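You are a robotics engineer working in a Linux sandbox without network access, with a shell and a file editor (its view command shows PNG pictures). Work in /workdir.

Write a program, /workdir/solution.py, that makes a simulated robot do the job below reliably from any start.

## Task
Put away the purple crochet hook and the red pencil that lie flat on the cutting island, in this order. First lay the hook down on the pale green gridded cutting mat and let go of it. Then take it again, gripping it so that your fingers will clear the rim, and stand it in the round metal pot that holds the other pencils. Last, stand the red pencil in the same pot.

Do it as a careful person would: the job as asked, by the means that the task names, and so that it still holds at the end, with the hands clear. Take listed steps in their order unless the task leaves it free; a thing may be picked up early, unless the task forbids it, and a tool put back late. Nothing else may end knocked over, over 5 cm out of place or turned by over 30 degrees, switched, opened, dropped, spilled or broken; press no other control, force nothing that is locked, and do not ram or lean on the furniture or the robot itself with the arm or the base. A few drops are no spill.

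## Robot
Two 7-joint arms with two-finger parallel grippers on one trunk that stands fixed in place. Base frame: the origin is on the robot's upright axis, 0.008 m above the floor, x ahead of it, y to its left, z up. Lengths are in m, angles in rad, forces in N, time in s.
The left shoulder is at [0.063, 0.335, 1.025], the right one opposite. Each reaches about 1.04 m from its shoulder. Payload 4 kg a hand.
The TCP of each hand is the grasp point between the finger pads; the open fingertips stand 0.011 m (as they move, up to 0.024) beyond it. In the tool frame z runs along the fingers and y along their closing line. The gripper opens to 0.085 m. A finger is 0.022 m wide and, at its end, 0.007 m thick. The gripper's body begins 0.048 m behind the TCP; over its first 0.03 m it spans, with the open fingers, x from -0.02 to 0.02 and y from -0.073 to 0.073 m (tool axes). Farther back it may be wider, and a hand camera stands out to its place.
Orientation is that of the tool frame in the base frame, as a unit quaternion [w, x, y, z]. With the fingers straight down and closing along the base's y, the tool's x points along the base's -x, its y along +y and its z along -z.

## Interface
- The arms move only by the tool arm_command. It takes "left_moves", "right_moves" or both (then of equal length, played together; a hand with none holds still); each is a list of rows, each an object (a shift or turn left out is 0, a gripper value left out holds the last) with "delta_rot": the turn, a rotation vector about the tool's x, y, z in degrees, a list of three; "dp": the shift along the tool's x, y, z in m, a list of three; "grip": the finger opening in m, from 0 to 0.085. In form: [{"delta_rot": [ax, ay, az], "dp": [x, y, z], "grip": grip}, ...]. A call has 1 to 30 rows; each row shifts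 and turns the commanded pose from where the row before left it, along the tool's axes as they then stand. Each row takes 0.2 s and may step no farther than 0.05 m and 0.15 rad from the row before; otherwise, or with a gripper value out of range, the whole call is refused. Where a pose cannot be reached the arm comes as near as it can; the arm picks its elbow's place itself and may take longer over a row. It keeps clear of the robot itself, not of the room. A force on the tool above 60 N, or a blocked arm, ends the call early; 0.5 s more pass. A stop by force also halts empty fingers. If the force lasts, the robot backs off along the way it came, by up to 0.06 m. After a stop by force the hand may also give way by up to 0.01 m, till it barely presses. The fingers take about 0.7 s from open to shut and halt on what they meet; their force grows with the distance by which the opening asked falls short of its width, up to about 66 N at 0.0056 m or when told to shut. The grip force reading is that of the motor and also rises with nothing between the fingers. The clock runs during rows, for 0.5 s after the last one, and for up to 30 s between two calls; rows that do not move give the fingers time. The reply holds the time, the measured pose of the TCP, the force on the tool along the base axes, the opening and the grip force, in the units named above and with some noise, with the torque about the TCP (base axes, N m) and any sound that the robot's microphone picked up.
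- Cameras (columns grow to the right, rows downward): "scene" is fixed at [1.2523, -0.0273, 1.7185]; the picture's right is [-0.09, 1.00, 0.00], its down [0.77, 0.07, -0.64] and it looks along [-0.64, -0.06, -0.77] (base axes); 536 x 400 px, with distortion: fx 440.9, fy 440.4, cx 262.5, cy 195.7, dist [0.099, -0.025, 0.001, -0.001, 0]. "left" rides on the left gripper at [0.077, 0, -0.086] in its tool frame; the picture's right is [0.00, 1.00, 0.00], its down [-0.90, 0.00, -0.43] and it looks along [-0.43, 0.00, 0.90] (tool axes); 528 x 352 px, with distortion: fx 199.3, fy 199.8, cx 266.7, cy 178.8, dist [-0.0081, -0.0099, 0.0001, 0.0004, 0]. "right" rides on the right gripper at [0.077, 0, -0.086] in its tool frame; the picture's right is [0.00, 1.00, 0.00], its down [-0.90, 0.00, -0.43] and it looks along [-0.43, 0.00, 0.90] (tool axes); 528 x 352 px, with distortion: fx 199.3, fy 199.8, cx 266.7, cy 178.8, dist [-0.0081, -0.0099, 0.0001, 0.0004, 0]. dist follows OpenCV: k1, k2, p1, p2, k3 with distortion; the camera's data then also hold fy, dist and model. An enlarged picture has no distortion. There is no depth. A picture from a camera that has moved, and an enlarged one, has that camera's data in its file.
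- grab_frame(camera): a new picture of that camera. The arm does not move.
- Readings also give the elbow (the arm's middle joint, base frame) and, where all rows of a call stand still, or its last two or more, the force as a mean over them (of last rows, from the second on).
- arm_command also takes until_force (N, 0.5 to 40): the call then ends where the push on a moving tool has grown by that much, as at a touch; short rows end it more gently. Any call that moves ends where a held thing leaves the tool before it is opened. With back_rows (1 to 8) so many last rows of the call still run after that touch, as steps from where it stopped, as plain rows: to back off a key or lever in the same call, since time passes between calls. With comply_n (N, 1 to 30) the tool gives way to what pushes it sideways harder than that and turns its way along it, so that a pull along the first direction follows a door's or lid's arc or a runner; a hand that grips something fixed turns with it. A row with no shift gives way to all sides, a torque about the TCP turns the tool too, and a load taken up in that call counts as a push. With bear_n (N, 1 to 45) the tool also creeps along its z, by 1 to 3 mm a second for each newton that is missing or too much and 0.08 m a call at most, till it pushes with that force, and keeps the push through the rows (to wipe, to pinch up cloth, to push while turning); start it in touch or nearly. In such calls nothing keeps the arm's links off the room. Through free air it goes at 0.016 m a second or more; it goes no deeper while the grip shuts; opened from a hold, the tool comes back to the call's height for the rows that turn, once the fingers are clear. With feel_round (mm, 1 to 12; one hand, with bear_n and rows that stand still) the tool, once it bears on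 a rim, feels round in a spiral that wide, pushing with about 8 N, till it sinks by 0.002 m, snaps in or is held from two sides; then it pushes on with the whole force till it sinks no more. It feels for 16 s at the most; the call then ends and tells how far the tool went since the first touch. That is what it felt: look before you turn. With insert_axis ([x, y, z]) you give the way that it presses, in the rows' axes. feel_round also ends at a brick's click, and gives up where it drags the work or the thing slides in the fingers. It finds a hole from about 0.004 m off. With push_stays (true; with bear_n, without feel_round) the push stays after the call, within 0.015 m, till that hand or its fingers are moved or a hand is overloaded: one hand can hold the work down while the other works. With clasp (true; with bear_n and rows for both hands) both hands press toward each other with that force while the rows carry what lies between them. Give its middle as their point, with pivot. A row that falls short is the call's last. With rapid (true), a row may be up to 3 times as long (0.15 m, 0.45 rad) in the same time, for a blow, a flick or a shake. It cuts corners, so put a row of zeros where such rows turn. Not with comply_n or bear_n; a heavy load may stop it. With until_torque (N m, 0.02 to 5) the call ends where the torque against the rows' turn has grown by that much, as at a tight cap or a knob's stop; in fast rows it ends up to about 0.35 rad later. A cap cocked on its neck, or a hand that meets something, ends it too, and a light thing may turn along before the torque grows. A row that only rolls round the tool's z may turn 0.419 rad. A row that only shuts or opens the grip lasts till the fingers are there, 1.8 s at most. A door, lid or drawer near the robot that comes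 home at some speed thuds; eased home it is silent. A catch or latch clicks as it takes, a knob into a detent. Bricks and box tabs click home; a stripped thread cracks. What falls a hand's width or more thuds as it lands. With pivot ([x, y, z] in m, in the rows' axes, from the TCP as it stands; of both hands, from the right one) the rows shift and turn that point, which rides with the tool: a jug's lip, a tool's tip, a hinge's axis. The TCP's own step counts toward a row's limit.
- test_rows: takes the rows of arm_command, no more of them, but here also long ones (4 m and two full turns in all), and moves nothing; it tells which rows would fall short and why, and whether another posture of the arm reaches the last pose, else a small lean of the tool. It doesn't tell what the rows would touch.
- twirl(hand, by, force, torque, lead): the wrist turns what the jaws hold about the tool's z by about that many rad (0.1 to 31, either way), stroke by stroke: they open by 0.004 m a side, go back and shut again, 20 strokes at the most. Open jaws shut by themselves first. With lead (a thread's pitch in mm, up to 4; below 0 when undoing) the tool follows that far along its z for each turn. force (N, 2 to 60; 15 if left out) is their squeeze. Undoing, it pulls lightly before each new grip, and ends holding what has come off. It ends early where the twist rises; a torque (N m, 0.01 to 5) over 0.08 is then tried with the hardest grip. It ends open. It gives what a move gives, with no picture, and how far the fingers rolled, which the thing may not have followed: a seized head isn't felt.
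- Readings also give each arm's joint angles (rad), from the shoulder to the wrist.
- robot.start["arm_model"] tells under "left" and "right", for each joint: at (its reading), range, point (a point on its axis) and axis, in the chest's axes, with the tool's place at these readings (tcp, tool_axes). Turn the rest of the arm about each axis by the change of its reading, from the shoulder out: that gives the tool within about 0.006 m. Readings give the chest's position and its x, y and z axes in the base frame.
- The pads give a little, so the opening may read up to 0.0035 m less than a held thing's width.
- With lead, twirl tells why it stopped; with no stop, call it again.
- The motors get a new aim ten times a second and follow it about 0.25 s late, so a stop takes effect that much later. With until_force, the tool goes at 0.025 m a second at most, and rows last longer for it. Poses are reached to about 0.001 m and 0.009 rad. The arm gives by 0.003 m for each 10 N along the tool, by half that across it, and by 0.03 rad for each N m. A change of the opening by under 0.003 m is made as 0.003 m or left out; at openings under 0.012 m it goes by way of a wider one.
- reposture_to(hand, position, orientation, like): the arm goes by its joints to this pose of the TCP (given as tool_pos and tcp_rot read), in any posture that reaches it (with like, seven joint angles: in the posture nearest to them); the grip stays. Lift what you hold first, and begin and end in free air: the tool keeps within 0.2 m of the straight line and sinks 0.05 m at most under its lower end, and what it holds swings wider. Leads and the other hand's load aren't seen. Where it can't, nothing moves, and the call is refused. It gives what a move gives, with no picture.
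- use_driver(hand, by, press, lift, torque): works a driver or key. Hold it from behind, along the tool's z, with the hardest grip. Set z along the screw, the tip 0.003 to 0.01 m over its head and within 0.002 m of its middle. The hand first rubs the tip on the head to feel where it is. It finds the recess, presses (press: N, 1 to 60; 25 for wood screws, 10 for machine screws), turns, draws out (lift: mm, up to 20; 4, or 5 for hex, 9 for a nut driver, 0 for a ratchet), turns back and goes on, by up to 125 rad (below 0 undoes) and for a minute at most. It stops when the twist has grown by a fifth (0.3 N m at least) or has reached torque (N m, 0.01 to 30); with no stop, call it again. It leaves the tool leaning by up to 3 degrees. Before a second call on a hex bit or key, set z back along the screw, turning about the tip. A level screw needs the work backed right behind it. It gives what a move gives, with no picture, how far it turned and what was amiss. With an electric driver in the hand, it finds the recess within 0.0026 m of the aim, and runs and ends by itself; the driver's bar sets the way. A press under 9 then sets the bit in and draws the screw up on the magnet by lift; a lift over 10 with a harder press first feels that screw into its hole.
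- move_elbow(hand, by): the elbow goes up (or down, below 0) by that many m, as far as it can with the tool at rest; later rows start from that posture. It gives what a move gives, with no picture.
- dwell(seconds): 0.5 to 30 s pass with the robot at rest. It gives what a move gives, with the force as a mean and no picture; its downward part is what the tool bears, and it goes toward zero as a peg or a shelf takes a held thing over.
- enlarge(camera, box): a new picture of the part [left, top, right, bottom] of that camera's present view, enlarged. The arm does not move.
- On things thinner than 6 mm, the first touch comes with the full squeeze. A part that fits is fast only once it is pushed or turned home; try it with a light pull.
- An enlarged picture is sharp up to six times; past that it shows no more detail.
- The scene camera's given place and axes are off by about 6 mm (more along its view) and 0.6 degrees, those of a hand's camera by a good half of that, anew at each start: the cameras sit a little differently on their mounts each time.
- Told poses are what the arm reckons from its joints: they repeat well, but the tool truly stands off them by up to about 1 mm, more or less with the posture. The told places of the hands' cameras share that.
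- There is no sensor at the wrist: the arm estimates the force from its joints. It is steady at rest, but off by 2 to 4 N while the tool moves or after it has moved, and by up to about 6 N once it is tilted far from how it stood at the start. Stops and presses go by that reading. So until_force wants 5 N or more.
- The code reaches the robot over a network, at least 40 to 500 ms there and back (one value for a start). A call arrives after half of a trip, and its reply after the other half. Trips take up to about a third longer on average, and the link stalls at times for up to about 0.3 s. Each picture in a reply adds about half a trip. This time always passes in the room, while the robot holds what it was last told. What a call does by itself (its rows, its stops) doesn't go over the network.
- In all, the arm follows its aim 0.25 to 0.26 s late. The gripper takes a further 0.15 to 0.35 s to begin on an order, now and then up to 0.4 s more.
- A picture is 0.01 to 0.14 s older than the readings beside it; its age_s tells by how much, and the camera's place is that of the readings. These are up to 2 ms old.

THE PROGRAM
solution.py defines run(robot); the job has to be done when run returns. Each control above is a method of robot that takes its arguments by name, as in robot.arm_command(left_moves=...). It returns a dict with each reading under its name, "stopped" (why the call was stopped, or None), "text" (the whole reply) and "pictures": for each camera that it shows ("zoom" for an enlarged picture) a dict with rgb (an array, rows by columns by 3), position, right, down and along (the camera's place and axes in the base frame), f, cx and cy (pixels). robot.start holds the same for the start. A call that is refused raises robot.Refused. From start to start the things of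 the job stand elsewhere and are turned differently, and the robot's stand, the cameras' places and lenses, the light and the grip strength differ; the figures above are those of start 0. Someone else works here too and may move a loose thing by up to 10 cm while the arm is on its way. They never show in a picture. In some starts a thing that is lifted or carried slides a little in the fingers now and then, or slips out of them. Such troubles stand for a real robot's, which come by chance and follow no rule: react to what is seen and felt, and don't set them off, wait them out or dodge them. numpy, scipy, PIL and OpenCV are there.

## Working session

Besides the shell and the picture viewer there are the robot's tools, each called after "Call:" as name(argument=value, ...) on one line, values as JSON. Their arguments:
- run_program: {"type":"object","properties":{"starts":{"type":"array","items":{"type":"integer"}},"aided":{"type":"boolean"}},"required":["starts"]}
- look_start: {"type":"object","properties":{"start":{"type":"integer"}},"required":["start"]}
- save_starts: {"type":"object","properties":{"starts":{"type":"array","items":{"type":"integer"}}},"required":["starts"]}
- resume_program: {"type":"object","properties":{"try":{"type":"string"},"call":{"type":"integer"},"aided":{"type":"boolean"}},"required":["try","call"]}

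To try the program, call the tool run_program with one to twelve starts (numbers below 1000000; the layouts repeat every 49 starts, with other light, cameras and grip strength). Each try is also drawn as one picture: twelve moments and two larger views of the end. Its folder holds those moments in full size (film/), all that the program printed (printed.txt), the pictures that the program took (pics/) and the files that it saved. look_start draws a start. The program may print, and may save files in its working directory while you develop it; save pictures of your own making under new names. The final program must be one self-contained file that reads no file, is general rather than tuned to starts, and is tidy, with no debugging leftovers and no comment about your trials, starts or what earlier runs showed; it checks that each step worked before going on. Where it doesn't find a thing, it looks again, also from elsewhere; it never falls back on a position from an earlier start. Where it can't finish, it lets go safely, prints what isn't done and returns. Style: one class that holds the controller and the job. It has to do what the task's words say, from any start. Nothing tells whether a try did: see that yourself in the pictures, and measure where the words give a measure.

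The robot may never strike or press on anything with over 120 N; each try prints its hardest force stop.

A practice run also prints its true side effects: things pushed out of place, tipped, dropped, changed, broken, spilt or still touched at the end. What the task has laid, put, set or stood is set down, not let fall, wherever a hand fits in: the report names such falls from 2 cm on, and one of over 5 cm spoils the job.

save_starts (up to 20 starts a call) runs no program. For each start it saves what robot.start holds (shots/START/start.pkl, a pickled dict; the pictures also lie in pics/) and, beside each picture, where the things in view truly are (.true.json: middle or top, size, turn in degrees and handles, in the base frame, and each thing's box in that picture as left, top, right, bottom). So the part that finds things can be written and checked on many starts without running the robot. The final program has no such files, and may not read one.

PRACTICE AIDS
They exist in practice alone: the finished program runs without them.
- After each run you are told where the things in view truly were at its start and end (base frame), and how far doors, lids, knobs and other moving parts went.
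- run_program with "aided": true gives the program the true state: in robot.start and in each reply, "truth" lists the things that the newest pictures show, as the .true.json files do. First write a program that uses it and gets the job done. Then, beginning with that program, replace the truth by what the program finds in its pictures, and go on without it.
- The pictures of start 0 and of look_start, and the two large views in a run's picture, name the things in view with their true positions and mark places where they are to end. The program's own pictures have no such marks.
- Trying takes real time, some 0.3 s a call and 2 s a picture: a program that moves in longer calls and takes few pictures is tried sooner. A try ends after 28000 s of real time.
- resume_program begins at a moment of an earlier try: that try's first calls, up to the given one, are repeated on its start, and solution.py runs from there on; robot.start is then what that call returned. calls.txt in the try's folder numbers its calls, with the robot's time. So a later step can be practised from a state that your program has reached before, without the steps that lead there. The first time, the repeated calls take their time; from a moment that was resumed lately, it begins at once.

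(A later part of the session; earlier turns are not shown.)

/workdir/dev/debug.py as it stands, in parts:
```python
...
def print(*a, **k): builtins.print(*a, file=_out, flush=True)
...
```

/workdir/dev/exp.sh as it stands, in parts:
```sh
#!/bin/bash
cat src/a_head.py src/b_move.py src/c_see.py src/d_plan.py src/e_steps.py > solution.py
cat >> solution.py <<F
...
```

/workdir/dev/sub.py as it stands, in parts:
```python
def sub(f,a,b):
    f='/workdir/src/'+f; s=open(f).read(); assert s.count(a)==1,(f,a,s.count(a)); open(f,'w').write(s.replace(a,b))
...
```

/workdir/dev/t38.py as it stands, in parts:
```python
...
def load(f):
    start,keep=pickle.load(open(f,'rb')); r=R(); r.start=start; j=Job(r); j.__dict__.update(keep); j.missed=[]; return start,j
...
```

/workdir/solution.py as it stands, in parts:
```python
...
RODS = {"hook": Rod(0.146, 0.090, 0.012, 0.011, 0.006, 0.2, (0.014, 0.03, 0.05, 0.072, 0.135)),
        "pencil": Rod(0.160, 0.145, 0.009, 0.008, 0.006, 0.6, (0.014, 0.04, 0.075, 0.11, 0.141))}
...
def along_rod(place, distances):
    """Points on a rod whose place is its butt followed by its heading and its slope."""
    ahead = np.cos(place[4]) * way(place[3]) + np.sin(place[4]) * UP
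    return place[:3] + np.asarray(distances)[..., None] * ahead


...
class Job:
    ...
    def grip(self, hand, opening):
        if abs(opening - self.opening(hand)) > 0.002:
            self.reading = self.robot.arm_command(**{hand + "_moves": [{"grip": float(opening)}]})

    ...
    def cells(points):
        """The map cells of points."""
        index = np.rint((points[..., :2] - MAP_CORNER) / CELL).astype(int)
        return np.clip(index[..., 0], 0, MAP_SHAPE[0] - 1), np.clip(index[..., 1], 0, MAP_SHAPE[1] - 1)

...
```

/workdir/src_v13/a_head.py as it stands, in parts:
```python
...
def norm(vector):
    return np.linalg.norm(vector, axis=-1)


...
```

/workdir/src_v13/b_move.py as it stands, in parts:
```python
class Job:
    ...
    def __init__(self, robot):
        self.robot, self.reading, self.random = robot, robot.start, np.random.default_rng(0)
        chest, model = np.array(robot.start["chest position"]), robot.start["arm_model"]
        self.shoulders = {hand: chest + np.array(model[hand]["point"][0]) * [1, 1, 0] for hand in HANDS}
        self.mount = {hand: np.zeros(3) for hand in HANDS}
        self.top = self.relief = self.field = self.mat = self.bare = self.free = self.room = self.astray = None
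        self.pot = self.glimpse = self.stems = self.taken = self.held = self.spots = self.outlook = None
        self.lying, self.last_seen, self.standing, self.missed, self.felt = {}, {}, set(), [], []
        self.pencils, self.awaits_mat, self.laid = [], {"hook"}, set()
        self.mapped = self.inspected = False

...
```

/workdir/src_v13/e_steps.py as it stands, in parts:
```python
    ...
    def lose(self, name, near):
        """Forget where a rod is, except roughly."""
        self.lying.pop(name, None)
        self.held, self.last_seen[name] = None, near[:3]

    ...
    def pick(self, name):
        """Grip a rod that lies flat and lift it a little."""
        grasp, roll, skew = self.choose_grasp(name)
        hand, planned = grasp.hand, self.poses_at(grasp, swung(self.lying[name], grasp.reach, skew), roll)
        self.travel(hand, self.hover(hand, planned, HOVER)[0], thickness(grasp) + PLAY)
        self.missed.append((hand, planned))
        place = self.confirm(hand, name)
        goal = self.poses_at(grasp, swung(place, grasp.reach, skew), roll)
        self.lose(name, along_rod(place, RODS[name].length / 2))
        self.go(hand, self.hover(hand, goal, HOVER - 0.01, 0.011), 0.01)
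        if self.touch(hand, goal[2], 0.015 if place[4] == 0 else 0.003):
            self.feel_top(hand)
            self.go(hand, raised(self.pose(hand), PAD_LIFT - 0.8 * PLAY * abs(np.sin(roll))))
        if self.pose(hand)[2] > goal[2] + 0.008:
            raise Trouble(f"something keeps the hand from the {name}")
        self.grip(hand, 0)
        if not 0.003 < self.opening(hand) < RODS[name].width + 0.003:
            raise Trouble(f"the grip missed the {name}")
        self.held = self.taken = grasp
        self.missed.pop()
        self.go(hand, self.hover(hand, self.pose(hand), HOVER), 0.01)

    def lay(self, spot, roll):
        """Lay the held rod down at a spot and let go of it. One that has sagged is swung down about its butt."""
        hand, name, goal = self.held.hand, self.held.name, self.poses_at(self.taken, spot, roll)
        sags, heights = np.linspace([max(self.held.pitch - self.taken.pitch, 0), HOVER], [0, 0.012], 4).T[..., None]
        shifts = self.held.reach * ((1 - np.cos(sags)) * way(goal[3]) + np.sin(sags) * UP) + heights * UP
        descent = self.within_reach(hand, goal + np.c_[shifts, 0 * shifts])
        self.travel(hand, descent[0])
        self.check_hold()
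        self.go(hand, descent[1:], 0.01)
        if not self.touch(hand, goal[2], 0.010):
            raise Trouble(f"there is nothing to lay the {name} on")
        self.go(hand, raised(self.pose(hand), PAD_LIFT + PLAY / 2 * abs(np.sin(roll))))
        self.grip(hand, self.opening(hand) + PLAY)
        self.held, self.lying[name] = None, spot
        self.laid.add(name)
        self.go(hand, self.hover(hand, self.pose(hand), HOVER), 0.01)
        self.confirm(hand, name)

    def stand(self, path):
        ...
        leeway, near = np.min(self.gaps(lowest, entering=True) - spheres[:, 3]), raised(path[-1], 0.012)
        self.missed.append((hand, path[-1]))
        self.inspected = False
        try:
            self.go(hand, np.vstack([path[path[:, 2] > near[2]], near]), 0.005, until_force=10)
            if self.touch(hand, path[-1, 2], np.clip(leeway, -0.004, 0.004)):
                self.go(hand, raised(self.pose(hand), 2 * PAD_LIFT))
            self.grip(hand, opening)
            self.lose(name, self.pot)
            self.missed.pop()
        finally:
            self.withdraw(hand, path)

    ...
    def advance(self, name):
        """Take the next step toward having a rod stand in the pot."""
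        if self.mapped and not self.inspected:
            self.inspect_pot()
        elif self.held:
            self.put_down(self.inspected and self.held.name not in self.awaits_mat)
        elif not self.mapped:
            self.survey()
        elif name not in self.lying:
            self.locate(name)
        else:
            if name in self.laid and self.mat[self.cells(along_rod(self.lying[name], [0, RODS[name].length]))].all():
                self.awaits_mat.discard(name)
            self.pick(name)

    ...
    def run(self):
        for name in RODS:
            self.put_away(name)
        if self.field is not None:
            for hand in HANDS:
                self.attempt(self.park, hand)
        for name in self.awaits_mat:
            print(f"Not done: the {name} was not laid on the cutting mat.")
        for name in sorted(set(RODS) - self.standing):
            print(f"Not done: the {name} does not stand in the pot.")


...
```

```bash
cd /workdir; cp final_v4.py solution.py; cat > dev/grip_ev.py <<'E'
import sys,json,glob,numpy as np
for d in sys.argv[1:]:
    print(d)
    for l in open(d+'/grip.txt'):
        r=json.loads(l); o=[x for x in r.get('o',[]) if x]
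        print('  L%.1f g%.1f p%d dz%s'%(r['lift']*1000,r['shut']*1000,r['pitch'],r.get('dz')), *(['F%.0f w%.1f>%.1f'%(o[0][4],o[0][3],o[-1][3]),' '.join('%.0f'%x[1] for x in o)] if o else []), r.get('err','')[:50])
E
python3 dev/grip_ev.py runs/072_*
```

```text
runs/072_start108
  L1.0 g0.0 p50 dz-0.9 F82 w8.8>8.8 0 0 31 32 34 35 35 
  L1.0 g6.5 p50 dz-0.8 F13 w8.8>8.8 -0 -0 31 32 35 35 35 
  L1.0 g5.0 p50 dz-1.0 F61 w8.8>8.0 1 1 33 33 34 38 39 
  L1.0 g0.0 p50 dz-0.9 F81 w8.8>8.4 0 0 29 33 34 33 34 
  L1.0 g6.5 p50 dz-0.8 F57 w8.8>8.8 0 -0 29 31 32 31 31 
  L1.0 g5.0 p50 dz-0.7 F30 w8.8>8.8 1 1 33 33 33 33 33 
  L1.0 g0.0 p50 dz-1.0 F81 w8.8>8.8 0 1 32 34 33 33 33 
  L1.0 g6.5 p50 dz-1.2 F13 w8.8>8.4 0 0 33 39 38 stopped in row 3 (left hand): the held thing left 
runs/072_start112
  L1.0 g0.0 p50 dz-0.9 F30 w8.8>7.6 0 0 32 36 36 39 40 
  L1.0 g6.5 p50 dz-1.1 F21 w8.8>7.6 -0 -0 32 32 32 32 32 
  L1.0 g5.0 p50 dz-1.1 F22 w8.8>7.6 1 0 32 34 34 37 37 
  L1.0 g0.0 p50 dz-1.3 F30 w8.8>7.6 1 -0 32 38 39 39 39 
  L1.0 g6.5 p50 dz-1.0 F21 w8.8>7.6 0 -0 31 32 37 38 38 
  L1.0 g5.0 p50 dz-1.1 F22 w8.8>8.0 0 0 35 35 35 36 36 
  L1.0 g0.0 p50 dz-0.5 F30 w8.8>8.0 0 0 35 40 41 41 41 
  L1.0 g6.5 p50 dz-0.9 F21 w8.8>7.6 1 1 33 36 36 36 36 
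  L1.0 g5.0 p50 dz-1.1 F21 w8.8>8.0 0 -0 32 31 32 35 35 
  L1.0 g0.0 p50 dz-0.9 F30 w8.8>8.8 -0 0 stopped in row 12 (left hand): the held thing left
  L1.0 g6.5 p50 dz-0.6 F20 w8.8>8.8 0 0 0 -1 0 -0 0 
  L1.0 g5.0 p50 dz-1.5 F21 w8.8>8.8 1 1 1 0 1 0 0 
runs/072_start149
  L1.0 g0.0 p40 dz-1.2 F91 w8.8>8.8 1 0 -0 -0 -1 -0 1 
  L1.0 g6.5 p40 dz-1.3 F14 w8.8>8.8 1 1 -0 0 -0 0 0 
  L1.0 g5.0 p40 dz-1.3 F31 w8.8>8.8 1 0 -0 -0 -0 -0 0 
  L1.0 g0.0 p40 dz-1.2 F90 w8.8>8.8 1 1 0 0 0 -0 0 
  L1.0 g6.5 p40 dz-1.3 F15 w8.8>8.8 1 1 0 -0 0 -1 0 
  L1.0 g5.0 p40 dz-1.2 F62 w8.8>8.8 1 0 -0 -0 -1 -0 0 
  L1.0 g0.0 p40 dz-1.2 F90 w8.8>8.8 1 0 -0 -0 -1 -1 1 
  L1.0 g6.5 p40 dz-1.4 F13 w8.8>8.8 1 1 -1 -0 -0 -1 -0 
  L1.0 g5.0 p40 dz-1.1 F63 w8.8>8.8 1 1 -1 -0 -0 -0 0 
  L1.0 g0.0 p40 dz-1.2 F91 w8.8>8.8 1 1 -0 -1 -0 -0 0 
  L1.0 g6.5 p40 dz-1.3 F60 w8.8>8.8 1 1 -0 -1 0 -0 1 
  L1.0 g5.0 p40 dz-0.9 F27 w8.8>8.8 1 1 0 -0 -0 0 1 
runs/072_start54
  L1.0 g0.0 p60 dz1.5 F32 w8.7>7.6 -2 -0 32 34 35 42 42 
  L1.0 g6.5 p60 dz1.3 F22 w8.7>8.0 0 -0 31 36 41 41 40 
  L1.0 g5.0 p60 dz0.9 F24 w8.7>8.0 0 -0 32 38 42 42 42 
  L1.0 g0.0 p60 dz1.0 F32 w8.7>8.0 -2 -1 30 31 32 35 34 
  L1.0 g6.5 p60 dz2.4 F23 w8.7>8.0 -2 -2 30 31 32 38 38 
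  L1.0 g5.0 p60 dz1.1 F24 w8.7>8.0 -1 -1 30 38 38 38 37 
  L1.0 g0.0 p60 dz1.1 F32 w8.7>8.0 -0 -1 32 43 42 43 41 
  L1.0 g6.5 p60 dz1.1 F22 w8.7>8.0 -1 -2 32 31 31 34 33 
  L1.0 g5.0 p60 dz1.3 F24 w8.7>8.0 -2 -1 31 35 40 40 39 
  L1.0 g0.0 p60 dz1.3 F32 w8.7>7.6 -0 -1 30 37 38 43 42 
  L1.0 g6.5 p60 dz1.2 F21 w8.7>7.6 -1 -1 31 34 38 38 38 
  L1.0 g5.0 p60 dz1.1 F24 w8.7>8.0 -2 -2 31 36 37 36 35 
runs/072_start63
  L1.0 g0.0 p60 dz-0.6 F81 w8.8>8.8 1 0 -0 -0 0 0 0 
  L1.0 g6.5 p60 dz-0.6 F15 w8.8>8.8 0 0 -0 0 -1 -0 0 
  L1.0 g5.0 p60 dz-0.6 F27 w8.8>8.8 0 -0 0 -0 0 0 -0 
  L1.0 g0.0 p60 dz-0.9 F81 w8.8>8.8 0 -0 -0 0 -0 -0 -1 
  L1.0 g6.5 p60 dz-0.6 F12 w8.8>8.8 0 0 0 0 -0 -0 0 
  L1.0 g5.0 p60 dz-0.6 F28 w8.8>8.8 0 -0 0 0 -0 0 -0 
  L1.0 g0.0 p60 dz-0.5 F80 w8.8>8.8 0 -0 0 1 -0 0 -0 
  L1.0 g6.5 p60 dz-0.6 F57 w8.8>8.8 0 0 0 0 0 0 -0 
  L1.0 g5.0 p60 dz-0.5 F62 w8.8>8.8 0 -0 0 -0 -0 -0 0 
  L1.0 g0.0 p60 dz-0.8 F80 w8.8>8.8 0 -0 -0 0 0 -0 -0 
  L1.0 g6.5 p60 dz-0.7 F14 w8.8>8.8 0 0 -0 0 -0 0 -0 
  L1.0 g5.0 p60 dz-0.8 F30 w8.8>8.8 0 -1 -0 0 -1 -0 -0 
runs/072_start77
  L1.0 g0.0 p40 dz-0.2 F48 w9.0>9.0 0 0 1 -0 -0 0 -1 
  L1.0 g6.5 p40 dz0.0 F32 w9.3>9.0 -0 -1 -0 0 -0 -0 -1 
  L1.0 g5.0 p40 dz-0.3 F37 w9.0>9.0 -0 -0 0 -0 -0 -0 -0 
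  L1.0 g0.0 p40 dz0.1 F49 w9.0>9.0 -1 -1 -0 -0 -1 0 -1 
  L1.0 g6.5 p40 dz-0.1 F33 w9.0>9.0 -0 -0 -0 0 0 0 -1 
  L1.0 g5.0 p40 dz-0.2 F34 w9.0>9.0 -0 -1 0 0 -0 0 -1 
  L1.0 g0.0 p40 dz-0.1 F48 w9.0>9.0 -0 -0 0 -0 -0 -0 -0 
  L1.0 g6.5 p40 dz0.0 F33 w9.0>9.0 -0 -0 0 -0 0 -0 -1 
  L1.0 g5.0 p40 dz-0.1 F36 w9.0>9.0 -0 -1 0 0 -0 0 -0 
  L1.0 g0.0 p40 dz0.0 F49 w9.0>9.0 -1 -1 -0 -1 -1 -1 -1 
  L1.0 g6.5 p40 dz0.0 F34 w9.0>9.0 -0 -1 0 0 -0 -0 -1 
  L1.0 g5.0 p40 dz-0.1 F36 w9.0>9.0 -0 -1 0 -0 -0 -0 -0 
```

```bash
cd /workdir && cat > dev/slide_ev.py <<'E'
import pickle,numpy as np,sys,os
from scipy.spatial.transform import Rotation
for d in sys.argv[1:]:
    try: start,log,keep=pickle.load(open(d+'/log.pkl','rb'))
    except Exception: continue
    h=None; armed=False; held=False; prev=None
    for i,(n,k,r,tag) in enumerate(log):
        if 'left_tcp_rot' not in r: continue
        if tag=='/pick/touch': h=min(('left','right'),key=lambda h:r[h+'_tool_pos'][2]); armed=True; held=False
        if h is None: continue
        w=r[h+'_grip_width']
        if tag=='/pick' and armed and .003<w<.0135:
            name='pencil' if .007<w<.01 else 'crochet hook'; armed=False; held=True; prev=None; t0=r['clock']
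        if not held: continue
        R=Rotation.from_quat(np.roll(r[h+'_tcp_rot'],-1)).as_matrix(); p=np.array(r[h+'_tool_pos'])
        gone='left the tool' in (r.get('stopped') or '')
        if not .003<w<.0135 and not gone: held=False; continue
        c=[t for t in r.get('truth',[]) if t['name']==name and 'centre' in t and (name!='pencil' or abs(t['size'][2]-.16)<.001)]
        if not c: held=not gone; continue
        cs=[(np.array(t['centre'])-p)@R-[-.008,0,.022] for t in c]
        j=int(np.argmin([np.linalg.norm(x-(prev if prev is not None else 0)) for x in cs])); x=cs[j]
        if gone: held=False; continue
        if prev is not None and 0.0035<np.linalg.norm(x-prev)<0.06 and 'touch' not in tag and np.linalg.norm(prev)>.045:
            down=-(R@x)[2]/np.linalg.norm(x)
            print(d[5:].replace('start',''),i+1,tag,name[0],'t+%.0f'%(r['clock']-t0),'out %.1f'%(1000*(np.linalg.norm(x)-np.linalg.norm(prev))),'swing %.0f'%np.degrees(np.arccos(x@prev/np.linalg.norm(x)/np.linalg.norm(prev))),'hang %.0f'%np.degrees(np.arcsin(down)))
        prev=x
E
python3 dev/slide_ev.py runs/0[3-5]* runs/06[01]* > /tmp/sl.txt; wc -l /tmp/sl.txt; grep stand /tmp/sl.txt | awk '($7>2.5 || $7<-2.5 || $9>7)' | head -60
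```

```text
79 /tmp/sl.txt
031_105 93 /stand c t+27 out 3.1 swing 11 hang 86
031_98 159 /stand/travel p t+10 out 2.3 swing 28 hang 74
032_114 147 /stand c t+28 out 3.8 swing 10 hang 85
036_161 72 /stand/travel c t+16 out 3.9 swing 2 hang 64
036_169 147 /stand/lay/travel c t+99 out -0.3 swing 28 hang 14
036_169 149 /stand/lay c t+101 out -0.1 swing 9 hang 4
036_267 93 /stand/travel c t+14 out 3.2 swing 3 hang 68
043_153 155 /stand/travel c t+9 out 0.5 swing 9 hang 67
056_152 67 /stand/travel c t+9 out -0.3 swing 8 hang 63
057_225 108 /stand/travel c t+13 out 2.6 swing 5 hang 68
057_316 161 /stand/travel p t+10 out 1.9 swing 34 hang 69
061_89 124 /stand/travel p t+9 out -0.2 swing 12 hang 64
061_90 174 /stand/travel p t+10 out 1.3 swing 19 hang 56
```

```bash
cd /workdir && grep -n "self.laid" src/*.py && python3 - <<'E'
import sys; sys.path.insert(0,'dev')
from sub import sub
sub('src/b_move.py','self.awaits_mat, self.laid =','self.awaits_mat, self.set_down =')
sub('src/e_steps.py','self.laid.add(name)','self.set_down.add(name)')
sub('src/e_steps.py','''        self.held = self.taken = grasp
''','''        self.held = self.taken = grasp
        self.set_down.discard(name)
''')
sub('src/e_steps.py','''            self.lose(name, self.pot)
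            self.missed.pop()
''','''            self.lose(name, self.pot)
            self.set_down.add(name)
            self.missed.pop()
''')
sub('src/e_steps.py','''            if name in self.laid and self.mat[self.cells(along_rod(self.lying[name], [0, RODS[name].length]))].all():
''','''            ends = along_rod(self.lying[name], [0, RODS[name].length])
            if name in self.set_down and self.mat[self.cells(ends)].all():
''')
sub('src/e_steps.py','''        for name in sorted(set(RODS) - self.standing):
            print(f"Not done: the {name} does not stand in the pot.")
''','''        for name in RODS:
            if name not in self.standing:
                print(f"Not done: the {name} does not stand in the pot.")
            elif name not in self.set_down:
                print(f"Not done: the {name} is in the pot, but it was not set down there.")
''')
E
./build.sh final; grep -c debug solution.py; awk 'length>120' solution.py | wc -l; python3 dev/lint.py; diff final_v4.py solution.py; cp solution.py final_v5.py
```

```text
src/b_move.py:14:        self.pencils, self.awaits_mat, self.laid = [], {"hook"}, set()
src/e_steps.py:189:        self.laid.add(name)
src/e_steps.py:272:            if name in self.laid and self.mat[self.cells(along_rod(self.lying[name], [0, RODS[name].length]))].all():
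1378 solution.py
0
0
attrs never read {'weight'}
triple blank 0 double blank in class 0
Traceback (most recent call last):
  File "<stdin>", line 3, in <module>
  File "/workdir/dev/sub.py", line 2, in sub
    f='/workdir/src/'+f; s=open(f).read(); assert s.count(a)==1,(f,a,s.count(a)); open(f,'w').write(s.replace(a,b))
                           ~~~~^^^
FileNotFoundError: [Errno 2] No such file or directory: '/workdir/src/src/b_move.py'
```

```bash
cd /workdir && python3 - <<'E'
import sys; sys.path.insert(0,'dev')
from sub import sub
sub('b_move.py','self.awaits_mat, self.laid =','self.awaits_mat, self.set_down =')
sub('e_steps.py','self.laid.add(name)','self.set_down.add(name)')
sub('e_steps.py','''        self.held = self.taken = grasp
''','''        self.held = self.taken = grasp
        self.set_down.discard(name)
''')
sub('e_steps.py','''            self.lose(name, self.pot)
            self.missed.pop()
''','''            self.lose(name, self.pot)
            self.set_down.add(name)
            self.missed.pop()
''')
sub('e_steps.py','''            if name in self.laid and self.mat[self.cells(along_rod(self.lying[name], [0, RODS[name].length]))].all():
''','''            ends = along_rod(self.lying[name], [0, RODS[name].length])
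            if name in self.set_down and self.mat[self.cells(ends)].all():
''')
sub('e_steps.py','''        for name in sorted(set(RODS) - self.standing):
            print(f"Not done: the {name} does not stand in the pot.")
''','''        for name in RODS:
            if name not in self.standing:
                print(f"Not done: the {name} does not stand in the pot.")
            elif name not in self.set_down:
                print(f"Not done: the {name} is in the pot, but it was not set down there.")
''')
E
./build.sh final; grep -c debug solution.py; awk 'length>120' solution.py | wc -l; python3 dev/lint.py; diff final_v4.py solution.py; cp solution.py final_v5.py; cp -r src src_v14
```

```text
1384 solution.py
0
0
attrs never read {'weight'}
triple blank 0 double blank in class 0
198c198
<         self.pencils, self.awaits_mat, self.laid = [], {"hook"}, set()
---
>         self.pencils, self.awaits_mat, self.set_down = [], {"hook"}, set()
1228a1229
>         self.set_down.discard(name)
1246c1247
<         self.laid.add(name)
---
>         self.set_down.add(name)
1280a1282
>             self.set_down.add(name)
1329c1331,1332
<             if name in self.laid and self.mat[self.cells(along_rod(self.lying[name], [0, RODS[name].length]))].all():
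---
>             ends = along_rod(self.lying[name], [0, RODS[name].length])
>             if name in self.set_down and self.mat[self.cells(ends)].all():
1373,1374c1376,1380
<         for name in sorted(set(RODS) - self.standing):
<             print(f"Not done: the {name} does not stand in the pot.")
---
>         for name in RODS:
>             if name not in self.standing:
>                 print(f"Not done: the {name} does not stand in the pot.")
>             elif name not in self.set_down:
>                 print(f"Not done: the {name} is in the pot, but it was not set down there.")
```

Call:
run_program(starts=[605278,929847,15540,728052,76002,291467,316520,192081,396100,743126,553940,570621])

```text
start 605278: the program ran to its end; ended at 378 s after 216 calls; force stops 0; side effects: none; picture: runs/073_start605278/film.png
truly, at the start (base frame, m): crochet hook middle [0.625, -0.031, 0.939], turned 168.0 degrees; cutting mat top [0.866, 0.087, 0.936], turned -83.0 degrees; pencil middle [0.503, -0.081, 0.938], turned -82.0 degrees; pencil middle [0.431, -0.069, 1.024], turned -84.0 degrees; pencil middle [0.452, -0.065, 1.02], turned -84.0 degrees; pencil middle [0.398, -0.028, 1.021], turned -83.0 degrees; pencil middle [0.474, -0.019, 1.025], turned -83.0 degrees; pencil pot middle [0.436, -0.032, 0.994], turned -83.0 degrees; pencil middle [0.415, -0.001, 1.018], turned -84.0 degrees; pencil middle [0.451, 0.004, 1.029], turned -83.0 degrees; pin box middle [0.574, -0.178, 0.946], turned 97.0 degrees; thread catcher middle [0.331, -0.166, 0.805], turned -83.0 degrees; pattern portfolio middle [0.487, 0.286, 0.978], turned -81.0 degrees; pattern portfolio middle [0.487, 0.277, 0.97], turned -69.0 degrees; pattern portfolio middle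 [0.485, 0.278, 0.959], turned -80.0 degrees; pattern portfolio middle [0.491, 0.269, 0.94], turned -77.0 degrees
truly, at the end (base frame, m): crochet hook middle [0.412, -0.051, 1.009], turned -45.0 degrees; cutting mat top [0.866, 0.087, 0.936], turned -83.0 degrees; pencil pot top [0.436, -0.032, 0.938], turned -83.0 degrees; pencil middle [0.468, -0.044, 1.017], turned -168.0 degrees; pattern portfolio middle [0.492, 0.294, 0.978], turned -78.0 degrees; pattern portfolio middle [0.493, 0.285, 0.97], turned -66.0 degrees; pattern portfolio middle [0.485, 0.278, 0.959], turned -80.0 degrees; pattern portfolio middle [0.496, 0.285, 0.949], turned -69.0 degrees; pattern portfolio middle [0.491, 0.269, 0.94], turned -77.0 degrees; pencil middle [0.431, -0.069, 1.024], turned -84.0 degrees; thread catcher middle [0.331, -0.166, 0.805], turned -83.0 degrees
truly, parts that move: near island drawer slides from 0 (shut) to 312 (open) mm: 0 at the start, 0 to 0 on the way, 0 at the end
stopped in row 5 (left hand): the held thing left the tool; the commanded pose is now the measured one
the hook has slipped out

start 929847: the program ran to its end; ended at 351 s after 179 calls; force stops 0; side effects: none; picture: runs/073_start929847/film.png
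truly, at the start (base frame, m): crochet hook middle [0.643, 0.034, 0.94], turned 86.0 degrees; cutting mat top [0.771, -0.227, 0.937], turned -177.0 degrees; pencil middle [0.626, 0.147, 0.938], turned -176.0 degrees; thread tangle middle [0.529, -0.098, 0.942], turned -115.0 degrees; pin box middle [0.525, 0.082, 0.965], turned 3.0 degrees; marking chalk middle [0.629, -0.176, 0.942], turned -157.0 degrees; pencil middle [0.643, 0.218, 1.025], turned -177.0 degrees; pencil middle [0.645, 0.196, 1.021], turned -178.0 degrees; thread tangle middle [0.547, -0.358, 0.942], turned -113.0 degrees; thimble middle [0.619, -0.294, 0.948], turned -177.0 degrees; thread catcher middle [0.552, 0.323, 0.806], turned -177.0 degrees; pencil middle [0.69, 0.172, 1.026], turned -177.0 degrees; pencil middle [0.686, 0.248, 1.022], turned -177.0 degrees; pencil pot middle [0.679, 0.209, 0.995], turned -177.0 degrees; pencil middle [0.715, 0.192, 1.03], turned -177.0 degrees; pencil middle [0.712, 0.229, 1.018], turned -177.0 degrees
truly, at the end (base frame, m): crochet hook middle [0.664, 0.237, 1.01], turned -150.0 degrees; cutting mat top [0.771, -0.227, 0.937], turned -177.0 degrees; pencil pot top [0.679, 0.209, 0.939], turned -177.0 degrees; pencil middle [0.669, 0.178, 1.017], turned 120.0 degrees; thread tangle middle [0.547, -0.358, 0.942], turned -113.0 degrees; pencil middle [0.643, 0.218, 1.025], turned -178.0 degrees
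truly, parts that move: near island drawer slides from 0 (shut) to 312 (open) mm: 0 at the start, 0 to 0 on the way, 0 at the end
the hook is not where it was expected
the hook has turned in the fingers

start 15540: the program ran to its end; ended at 388 s after 217 calls; force stops 0; side effects: none; picture: runs/073_start15540/film.png
truly, at the start (base frame, m): crochet hook middle [0.602, 0.028, 0.945], turned -2.0 degrees; cutting mat top [0.893, 0.067, 0.942], turned -92.0 degrees; pencil middle [0.51, -0.047, 0.943], turned -92.0 degrees; pencil middle [0.441, 0.061, 1.035], turned -6.0 degrees; pencil middle [0.469, 0.078, 1.031], turned -6.0 degrees; pencil middle [0.461, 0.002, 1.027], turned -6.0 degrees; pencil middle [0.438, 0.025, 1.023], turned -6.0 degrees; pencil middle [0.508, 0.025, 1.03], turned -6.0 degrees; pencil middle [0.509, 0.047, 1.026], turned -7.0 degrees; pencil pot middle [0.473, 0.039, 0.999], turned -6.0 degrees; thread catcher middle [0.328, -0.109, 0.81], turned -92.0 degrees; pin box middle [0.567, -0.154, 0.952], turned -92.0 degrees; pattern portfolio middle [0.546, 0.317, 0.983], turned -89.0 degrees; pattern portfolio middle [0.546, 0.309, 0.975], turned -77.0 degrees; pattern portfolio middle [0.543, 0.31, 0.964], turned -88.0 degrees; pattern portfolio middle [0.548, 0.3, 0.945], turned -85.0 degrees
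truly, at the end (base frame, m): crochet hook middle [0.484, 0.009, 1.015], turned 114.0 degrees; cutting mat top [0.893, 0.067, 0.942], turned -92.0 degrees; pencil pot top [0.473, 0.039, 0.943], turned -6.0 degrees; pencil middle [0.501, 0.059, 1.022], turned -108.0 degrees; pattern portfolio middle [0.546, 0.317, 0.983], turned -89.0 degrees; pattern portfolio middle [0.546, 0.309, 0.975], turned -77.0 degrees; pattern portfolio middle [0.543, 0.31, 0.964], turned -88.0 degrees; pattern portfolio middle [0.555, 0.315, 0.954], turned -77.0 degrees; pattern portfolio middle [0.548, 0.3, 0.945], turned -85.0 degrees; pencil middle [0.469, 0.078, 1.031], turned -6.0 degrees; pencil middle [0.441, 0.061, 1.035], turned -6.0 degrees
the hook is not where it was expected
stopped in row 21 (left hand): the held thing left the tool; the commanded pose is now the measured one
stopped in row 4 (left hand): the held thing left the tool; the commanded pose is now the measured one

start 728052: the program ran to its end; ended at 298 s after 157 calls; force stops 0; side effects: none; picture: runs/073_start728052/film.png
truly, at the start (base frame, m): crochet hook middle [0.61, 0.017, 0.928], turned 91.0 degrees; cutting mat top [0.794, -0.174, 0.925], turned -174.0 degrees; pencil middle [0.628, 0.19, 0.927], turned -174.0 degrees; thread tangle middle [0.545, -0.061, 0.93], turned -111.0 degrees; pin box middle [0.53, 0.119, 0.953], turned 6.0 degrees; pencil middle [0.661, 0.291, 1.013], turned -166.0 degrees; pencil middle [0.667, 0.27, 1.009], turned -166.0 degrees; thread catcher middle [0.542, 0.361, 0.794], turned -174.0 degrees; thread tangle middle [0.578, -0.319, 0.93], turned -109.0 degrees; pencil middle [0.696, 0.329, 1.01], turned -166.0 degrees; marking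 chalk middle [0.649, -0.132, 0.93], turned -154.0 degrees; pencil middle [0.716, 0.255, 1.014], turned -166.0 degrees; thimble middle [0.646, -0.251, 0.937], turned -174.0 degrees; pencil pot middle [0.697, 0.29, 0.983], turned -166.0 degrees; pencil middle [0.725, 0.316, 1.007], turned -166.0 degrees; pencil middle [0.736, 0.281, 1.018], turned -165.0 degrees
truly, at the end (base frame, m): crochet hook middle [0.69, 0.258, 0.999], turned -11.0 degrees; cutting mat top [0.794, -0.174, 0.925], turned -174.0 degrees; pencil pot top [0.697, 0.29, 0.927], turned -166.0 degrees; pencil middle [0.678, 0.319, 1.005], turned 59.0 degrees; thread tangle middle [0.578, -0.319, 0.93], turned -109.0 degrees; pencil middle [0.661, 0.291, 1.013], turned -166.0 degrees; thread catcher middle [0.542, 0.361, 0.794], turned -174.0 degrees
truly, parts that move: near island drawer slides from 0 (shut) to 312 (open) mm: 0 at the start, 0 to 0 on the way, 0 at the end

start 76002: the program ran to its end; ended at 323 s after 151 calls; force stops 0; side effects: none; picture: runs/073_start76002/film.png
truly, at the start (base frame, m): crochet hook middle [0.626, -0.045, 0.932], turned 99.0 degrees; cutting mat top [0.87, 0.068, 0.929], turned -86.0 degrees; pencil middle [0.501, -0.087, 0.931], turned -84.0 degrees; pencil middle [0.43, -0.072, 1.017], turned -86.0 degrees; pencil middle [0.451, -0.07, 1.013], turned -86.0 degrees; pencil middle [0.398, -0.03, 1.014], turned -86.0 degrees; pattern portfolio middle [0.498, 0.28, 0.971], turned -83.0 degrees; pencil middle [0.474, -0.024, 1.018], turned -86.0 degrees; pattern portfolio middle [0.499, 0.272, 0.963], turned -71.0 degrees; pencil pot middle [0.437, -0.036, 0.987], turned -86.0 degrees; pattern portfolio middle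 [0.496, 0.273, 0.952], turned -82.0 degrees; pencil middle [0.453, 0.0, 1.022], turned -85.0 degrees; pencil middle [0.416, -0.004, 1.01], turned -86.0 degrees; pattern portfolio middle [0.502, 0.263, 0.933], turned -79.0 degrees; pattern portfolio middle [0.507, 0.279, 0.942], turned -71.0 degrees; pin box middle [0.569, -0.186, 0.939], turned -86.0 degrees
truly, at the end (base frame, m): crochet hook middle [0.412, -0.055, 1.002], turned -49.0 degrees; cutting mat top [0.87, 0.068, 0.929], turned -86.0 degrees; pencil pot top [0.437, -0.036, 0.931], turned -86.0 degrees; pencil middle [0.471, -0.044, 1.01], turned -151.0 degrees; pattern portfolio middle [0.498, 0.28, 0.971], turned -83.0 degrees; pattern portfolio middle [0.499, 0.272, 0.963], turned -71.0 degrees; pattern portfolio middle [0.496, 0.273, 0.952], turned -82.0 degrees; pattern portfolio middle [0.507, 0.279, 0.942], turned -71.0 degrees; pattern portfolio middle [0.502, 0.263, 0.933], turned -79.0 degrees; pencil middle [0.43, -0.072, 1.017], turned -86.0 degrees

start 291467: the program ran to its end; ended at 356 s after 156 calls; force stops 0; side effects: none; picture: runs/073_start291467/film.png
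truly, at the start (base frame, m): crochet hook middle [0.698, 0.032, 0.928], turned -149.0 degrees; cutting mat top [0.764, -0.279, 0.925], turned -179.0 degrees; pencil middle [0.634, 0.099, 0.926], turned -179.0 degrees; pin box middle [0.53, 0.037, 0.935], turned -179.0 degrees; thread catcher middle [0.565, 0.278, 0.793], turned -179.0 degrees; pencil middle [0.679, 0.223, 1.013], turned -175.0 degrees; pencil middle [0.682, 0.201, 1.009], turned -176.0 degrees; thread tangle middle [0.527, -0.143, 0.93], turned -117.0 degrees; pencil middle [0.728, 0.179, 1.014], turned -175.0 degrees; pencil middle [0.721, 0.254, 1.01], turned -175.0 degrees; pencil pot middle [0.716, 0.216, 0.982], turned -175.0 degrees; pencil middle [0.752, 0.2, 1.018], turned -175.0 degrees; pencil middle [0.747, 0.237, 1.006], turned -175.0 degrees; marking chalk middle [0.624, -0.223, 0.929], turned -159.0 degrees; thread tangle middle [0.536, -0.403, 0.93], turned -115.0 degrees; thimble middle [0.61, -0.342, 0.936], turned -179.0 degrees
truly, at the end (base frame, m): crochet hook middle [0.7, 0.187, 0.998], turned -19.0 degrees; cutting mat top [0.764, -0.279, 0.925], turned -179.0 degrees; pencil pot top [0.716, 0.216, 0.926], turned -175.0 degrees; pencil middle [0.697, 0.244, 1.005], turned 31.0 degrees; thread tangle middle [0.536, -0.403, 0.93], turned -115.0 degrees; thimble middle [0.61, -0.342, 0.936], turned -179.0 degrees
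truly, parts that move: near island drawer slides from 0 (shut) to 312 (open) mm: 0 at the start, 0 to 0 on the way, 0 at the end

start 316520: the program ran to its end; ended at 308 s after 161 calls; force stops 0; side effects: none; picture: runs/073_start316520/film.png
truly, at the start (base frame, m): crochet hook middle [0.661, 0.018, 0.93], turned 84.0 degrees; cutting mat top [0.76, -0.201, 0.927], turned -179.0 degrees; pencil pot top [0.681, 0.238, 0.928], turned -179.0 degrees; pencil middle [0.626, 0.176, 0.928], turned -178.0 degrees; pin box middle [0.523, 0.114, 0.937], turned 1.0 degrees; pencil middle [0.645, 0.247, 1.014], turned -179.0 degrees; pencil middle [0.646, 0.225, 1.011], turned -180.0 degrees; thread tangle middle [0.522, -0.066, 0.932], turned -116.0 degrees; pencil middle [0.69, 0.2, 1.016], turned -179.0 degrees; pencil middle [0.688, 0.276, 1.012], turned -179.0 degrees; thread catcher middle [0.557, 0.355, 0.795], turned -179.0 degrees; pencil pot middle [0.681, 0.238, 0.984], turned -179.0 degrees; pencil middle [0.716, 0.22, 1.02], turned -179.0 degrees; pencil middle [0.713, 0.256, 1.008], turned -179.0 degrees; marking chalk middle [0.62, -0.146, 0.931], turned -159.0 degrees; thread tangle middle [0.533, -0.326, 0.932], turned -114.0 degrees
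truly, at the end (base frame, m): crochet hook middle [0.662, 0.213, 1.0], turned -46.0 degrees; cutting mat top [0.76, -0.201, 0.927], turned -179.0 degrees; pencil pot top [0.681, 0.238, 0.928], turned -179.0 degrees; pencil middle [0.67, 0.27, 1.007], turned 77.0 degrees; thread tangle middle [0.533, -0.326, 0.932], turned -114.0 degrees; pencil middle [0.645, 0.247, 1.014], turned -179.0 degrees
truly, parts that move: near island drawer slides from 0 (shut) to 312 (open) mm: 0 at the start, 0 to 0 on the way, 0 at the end
the pencil has turned in the fingers

start 192081: the program ran to its end; ended at 284 s after 152 calls; force stops 0; side effects: none; picture: runs/073_start192081/film.png
truly, at the start (base frame, m): crochet hook middle [0.664, -0.072, 0.93], turned 46.0 degrees; cutting mat top [0.92, -0.045, 0.928], turned -95.0 degrees; pencil middle [0.53, -0.135, 0.929], turned -94.0 degrees; pencil middle [0.462, -0.108, 1.015], turned -96.0 degrees; pencil middle [0.483, -0.109, 1.012], turned -96.0 degrees; pencil middle [0.438, -0.061, 1.013], turned -95.0 degrees; pencil middle [0.461, -0.039, 1.009], turned -96.0 degrees; pencil middle [0.514, -0.068, 1.017], turned -95.0 degrees; pencil middle [0.497, -0.041, 1.021], turned -95.0 degrees; pencil pot middle [0.475, -0.073, 0.985], turned -95.0 degrees; thread catcher middle [0.344, -0.183, 0.796], turned -95.0 degrees; pin box middle [0.579, -0.244, 0.937], turned -95.0 degrees; pattern portfolio middle [0.59, 0.228, 0.969], turned -93.0 degrees; pattern portfolio middle [0.589, 0.219, 0.961], turned -81.0 degrees; pattern portfolio middle [0.586, 0.22, 0.95], turned -92.0 degrees; pattern portfolio middle [0.591, 0.21, 0.931], turned -89.0 degrees
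truly, at the end (base frame, m): crochet hook middle [0.446, -0.087, 1.001], turned -59.0 degrees; cutting mat top [0.92, -0.045, 0.928], turned -95.0 degrees; pencil pot top [0.475, -0.073, 0.929], turned -95.0 degrees; pencil middle [0.506, -0.087, 1.007], turned -150.0 degrees; pencil middle [0.462, -0.108, 1.015], turned -96.0 degrees; pencil middle [0.483, -0.109, 1.012], turned -96.0 degrees; pattern portfolio middle [0.59, 0.228, 0.969], turned -93.0 degrees; thread catcher middle [0.344, -0.183, 0.796], turned -95.0 degrees; pattern portfolio middle [0.589, 0.219, 0.961], turned -81.0 degrees; pin box middle [0.579, -0.244, 0.937], turned -95.0 degrees
truly, parts that move: near island drawer slides from 0 (shut) to 312 (open) mm: 0 at the start, 0 to 0 on the way, 0 at the end

start 396100: the program ran to its end; ended at 567 s after 341 calls; force stops 0; side effects: none; picture: runs/073_start396100/film.png
truly, at the start (base frame, m): crochet hook middle [0.696, -0.031, 0.931], turned -172.0 degrees; cutting mat top [0.896, 0.07, 0.928], turned -86.0 degrees; pencil middle [0.527, -0.085, 0.929], turned -84.0 degrees; pencil middle [0.456, -0.07, 1.016], turned -86.0 degrees; pencil middle [0.425, -0.028, 1.013], turned -86.0 degrees; pencil middle [0.443, -0.002, 1.009], turned -86.0 degrees; pencil middle [0.477, -0.067, 1.012], turned -86.0 degrees; pencil middle [0.479, 0.003, 1.021], turned -86.0 degrees; pencil middle [0.501, -0.022, 1.017], turned -86.0 degrees; pencil pot middle [0.463, -0.033, 0.985], turned -86.0 degrees; pattern portfolio middle [0.525, 0.283, 0.969], turned -83.0 degrees; pattern portfolio middle [0.526, 0.274, 0.961], turned -71.0 degrees; pattern portfolio middle [0.523, 0.275, 0.95], turned -82.0 degrees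; pattern portfolio middle [0.529, 0.265, 0.931], turned -79.0 degrees; thread catcher middle [0.353, -0.164, 0.796], turned -86.0 degrees; pattern portfolio middle [0.534, 0.281, 0.94], turned -71.0 degrees
truly, at the end (base frame, m): crochet hook middle [0.437, -0.051, 1.001], turned -50.0 degrees; cutting mat top [0.897, 0.07, 0.928], turned -86.0 degrees; pencil pot top [0.463, -0.033, 0.929], turned -86.0 degrees; pencil middle [0.495, -0.048, 1.008], turned -1.0 degrees; pattern portfolio middle [0.525, 0.283, 0.969], turned -83.0 degrees; pattern portfolio middle [0.526, 0.274, 0.961], turned -71.0 degrees; pattern portfolio middle [0.523, 0.275, 0.95], turned -82.0 degrees; pattern portfolio middle [0.534, 0.281, 0.94], turned -71.0 degrees; pattern portfolio middle [0.529, 0.265, 0.931], turned -79.0 degrees
truly, parts that move: near island drawer slides from 0 (shut) to 312 (open) mm: 0 at the start, 0 to 0 on the way, 0 at the end
stopped in row 10 (left hand): the held thing left the tool; the commanded pose is now the measured one
stopped in row 4 (right hand): the held thing left the tool; the commanded pose is now the measured one
stopped in row 6 (left hand): the held thing left the tool; the commanded pose is now the measured one
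stopped in row 4 (left hand): the held thing left the tool; the commanded pose is now the measured one
stopped in row 4 (left hand): the held thing left the tool; the commanded pose is now the measured one
stopped in row 4 (left hand): the held thing left the tool; the commanded pose is now the measured one
stopped in row 13 (right hand): the held thing left the tool; the commanded pose is now the measured one

start 743126: the program ran to its end; ended at 327 s after 153 calls; force stops 0; side effects: none; picture: runs/073_start743126/film.png
truly, at the start (base frame, m): crochet hook middle [0.724, -0.046, 0.941], turned -14.0 degrees; cutting mat top [0.768, -0.304, 0.938], turned 179.0 degrees; pencil middle [0.652, 0.079, 0.94], turned 180.0 degrees; thread tangle middle [0.537, -0.158, 0.943], turned -119.0 degrees; pin box middle [0.546, 0.022, 0.948], turned 179.0 degrees; pencil middle [0.674, 0.149, 1.026], turned 178.0 degrees; pencil middle [0.674, 0.127, 1.022], turned 178.0 degrees; thread catcher middle [0.591, 0.261, 0.807], turned 179.0 degrees; marking chalk middle [0.63, -0.242, 0.943], turned -161.0 degrees; thread tangle middle [0.535, -0.418, 0.943], turned -117.0 degrees; thimble middle [0.611, -0.36, 0.949], turned 179.0 degrees; pencil middle [0.719, 0.175, 1.023], turned 179.0 degrees; pencil middle [0.717, 0.099, 1.027], turned 179.0 degrees; pencil pot middle [0.709, 0.138, 0.996], turned 179.0 degrees; pencil middle [0.743, 0.155, 1.019], turned 178.0 degrees; pencil middle [0.743, 0.118, 1.031], turned 179.0 degrees
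truly, at the end (base frame, m): crochet hook middle [0.693, 0.164, 1.011], turned -141.0 degrees; cutting mat top [0.768, -0.304, 0.938], turned 179.0 degrees; pencil pot top [0.709, 0.138, 0.94], turned 179.0 degrees; pencil middle [0.699, 0.106, 1.018], turned 121.0 degrees; thread tangle middle [0.535, -0.418, 0.943], turned -117.0 degrees; thimble middle [0.611, -0.36, 0.949], turned 179.0 degrees
truly, parts that move: near island drawer slides from 0 (shut) to 312 (open) mm: 0 at the start, 0 to 0 on the way, 0 at the end

start 553940: the program ran to its end; ended at 336 s after 169 calls; force stops 0; side effects: none; picture: runs/073_start553940/film.png
truly, at the start (base frame, m): crochet hook middle [0.652, -0.107, 0.938], turned 89.0 degrees; cutting mat top [0.902, 0.084, 0.935], turned -84.0 degrees; pencil middle [0.538, -0.081, 0.936], turned -84.0 degrees; pencil middle [0.418, -0.051, 1.02], turned 3.0 degrees; pencil middle [0.392, -0.033, 1.016], turned 3.0 degrees; pencil middle [0.389, 0.004, 1.028], turned 3.0 degrees; pencil middle [0.414, 0.025, 1.024], turned 3.0 degrees; pencil middle [0.461, -0.022, 1.023], turned 2.0 degrees; pencil middle [0.459, 0.0, 1.019], turned 2.0 degrees; pencil pot middle [0.425, -0.013, 0.992], turned 3.0 degrees; thread catcher middle [0.366, -0.167, 0.803], turned -84.0 degrees; pattern portfolio middle [0.524, 0.285, 0.976], turned -81.0 degrees; pattern portfolio middle [0.525, 0.276, 0.968], turned -69.0 degrees; pattern portfolio middle [0.522, 0.277, 0.957], turned -80.0 degrees; pattern portfolio middle [0.528, 0.267, 0.938], turned -77.0 degrees; pattern portfolio middle [0.533, 0.284, 0.947], turned -69.0 degrees
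truly, at the end (base frame, m): crochet hook middle [0.441, 0.012, 1.008], turned 140.0 degrees; cutting mat top [0.902, 0.084, 0.935], turned -84.0 degrees; pencil pot top [0.425, -0.013, 0.936], turned 3.0 degrees; pencil middle [0.444, -0.04, 1.015], turned -149.0 degrees; pattern portfolio middle [0.524, 0.285, 0.976], turned -81.0 degrees; pattern portfolio middle [0.525, 0.276, 0.968], turned -69.0 degrees; pattern portfolio middle [0.522, 0.277, 0.957], turned -80.0 degrees; pattern portfolio middle [0.533, 0.284, 0.947], turned -69.0 degrees; pattern portfolio middle [0.528, 0.267, 0.938], turned -77.0 degrees
the pencil is not where it was expected

start 570621: the program ran to its end; ended at 331 s after 169 calls; force stops 0; side effects: none; picture: runs/073_start570621/film.png
truly, at the start (base frame, m): crochet hook middle [0.496, 0.071, 0.932], turned -94.0 degrees; cutting mat top [0.886, 0.073, 0.929], turned 85.0 degrees; pencil middle [0.504, -0.061, 0.93], turned -91.0 degrees; pencil middle [0.467, 0.031, 1.022], turned -92.0 degrees; pencil middle [0.43, 0.031, 1.01], turned -92.0 degrees; pencil middle [0.435, -0.039, 1.017], turned -93.0 degrees; pencil middle [0.409, 0.007, 1.014], turned -92.0 degrees; pencil middle [0.457, -0.038, 1.013], turned -93.0 degrees; pattern portfolio middle [0.546, 0.303, 0.97], turned -90.0 degrees; pencil middle [0.485, 0.004, 1.018], turned -92.0 degrees; pattern portfolio middle [0.545, 0.295, 0.962], turned -78.0 degrees; pattern portfolio middle [0.542, 0.296, 0.951], turned -88.0 degrees; pencil pot middle [0.447, -0.003, 0.986], turned -92.0 degrees; pattern portfolio middle [0.547, 0.286, 0.932], turned -85.0 degrees; pattern portfolio middle [0.554, 0.301, 0.941], turned -77.0 degrees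; thread catcher middle [0.322, -0.12, 0.797], turned -92.0 degrees
truly, at the end (base frame, m): crochet hook middle [0.471, -0.023, 1.002], turned 45.0 degrees; cutting mat top [0.886, 0.073, 0.929], turned 85.0 degrees; pencil pot top [0.447, -0.003, 0.93], turned -92.0 degrees; pencil middle [0.414, -0.015, 1.01], turned 139.0 degrees; pattern portfolio middle [0.546, 0.303, 0.97], turned -90.0 degrees; pattern portfolio middle [0.545, 0.295, 0.962], turned -78.0 degrees; pattern portfolio middle [0.542, 0.296, 0.951], turned -88.0 degrees; pattern portfolio middle [0.554, 0.301, 0.941], turned -77.0 degrees; pattern portfolio middle [0.547, 0.286, 0.932], turned -85.0 degrees
```

```bash
cd /workdir && cat dev/matpics2.py; python3 dev/matpics2.py runs/073_*
```

```text
import glob,json,sys,cv2,numpy as np
rows=[]
for d in sys.argv[1:]:
    low=[f for f in sorted(glob.glob(d+'/pics/*_zoom.json')) if json.load(open(f))['position'][2]<1.17][:5]
    row=[]
    for f in low:
        t=cv2.resize(cv2.imread(f[:-4]+'png'),(225,150),interpolation=cv2.INTER_AREA)
        cv2.putText(t,d.split('start')[1]+' '+f.split('/')[-1][:3],(2,14),0,0.5,(0,0,255),2); row.append(t)
    rows.append(np.hstack(row))
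cv2.imwrite('view/matpics2.png',np.vstack(rows))
```

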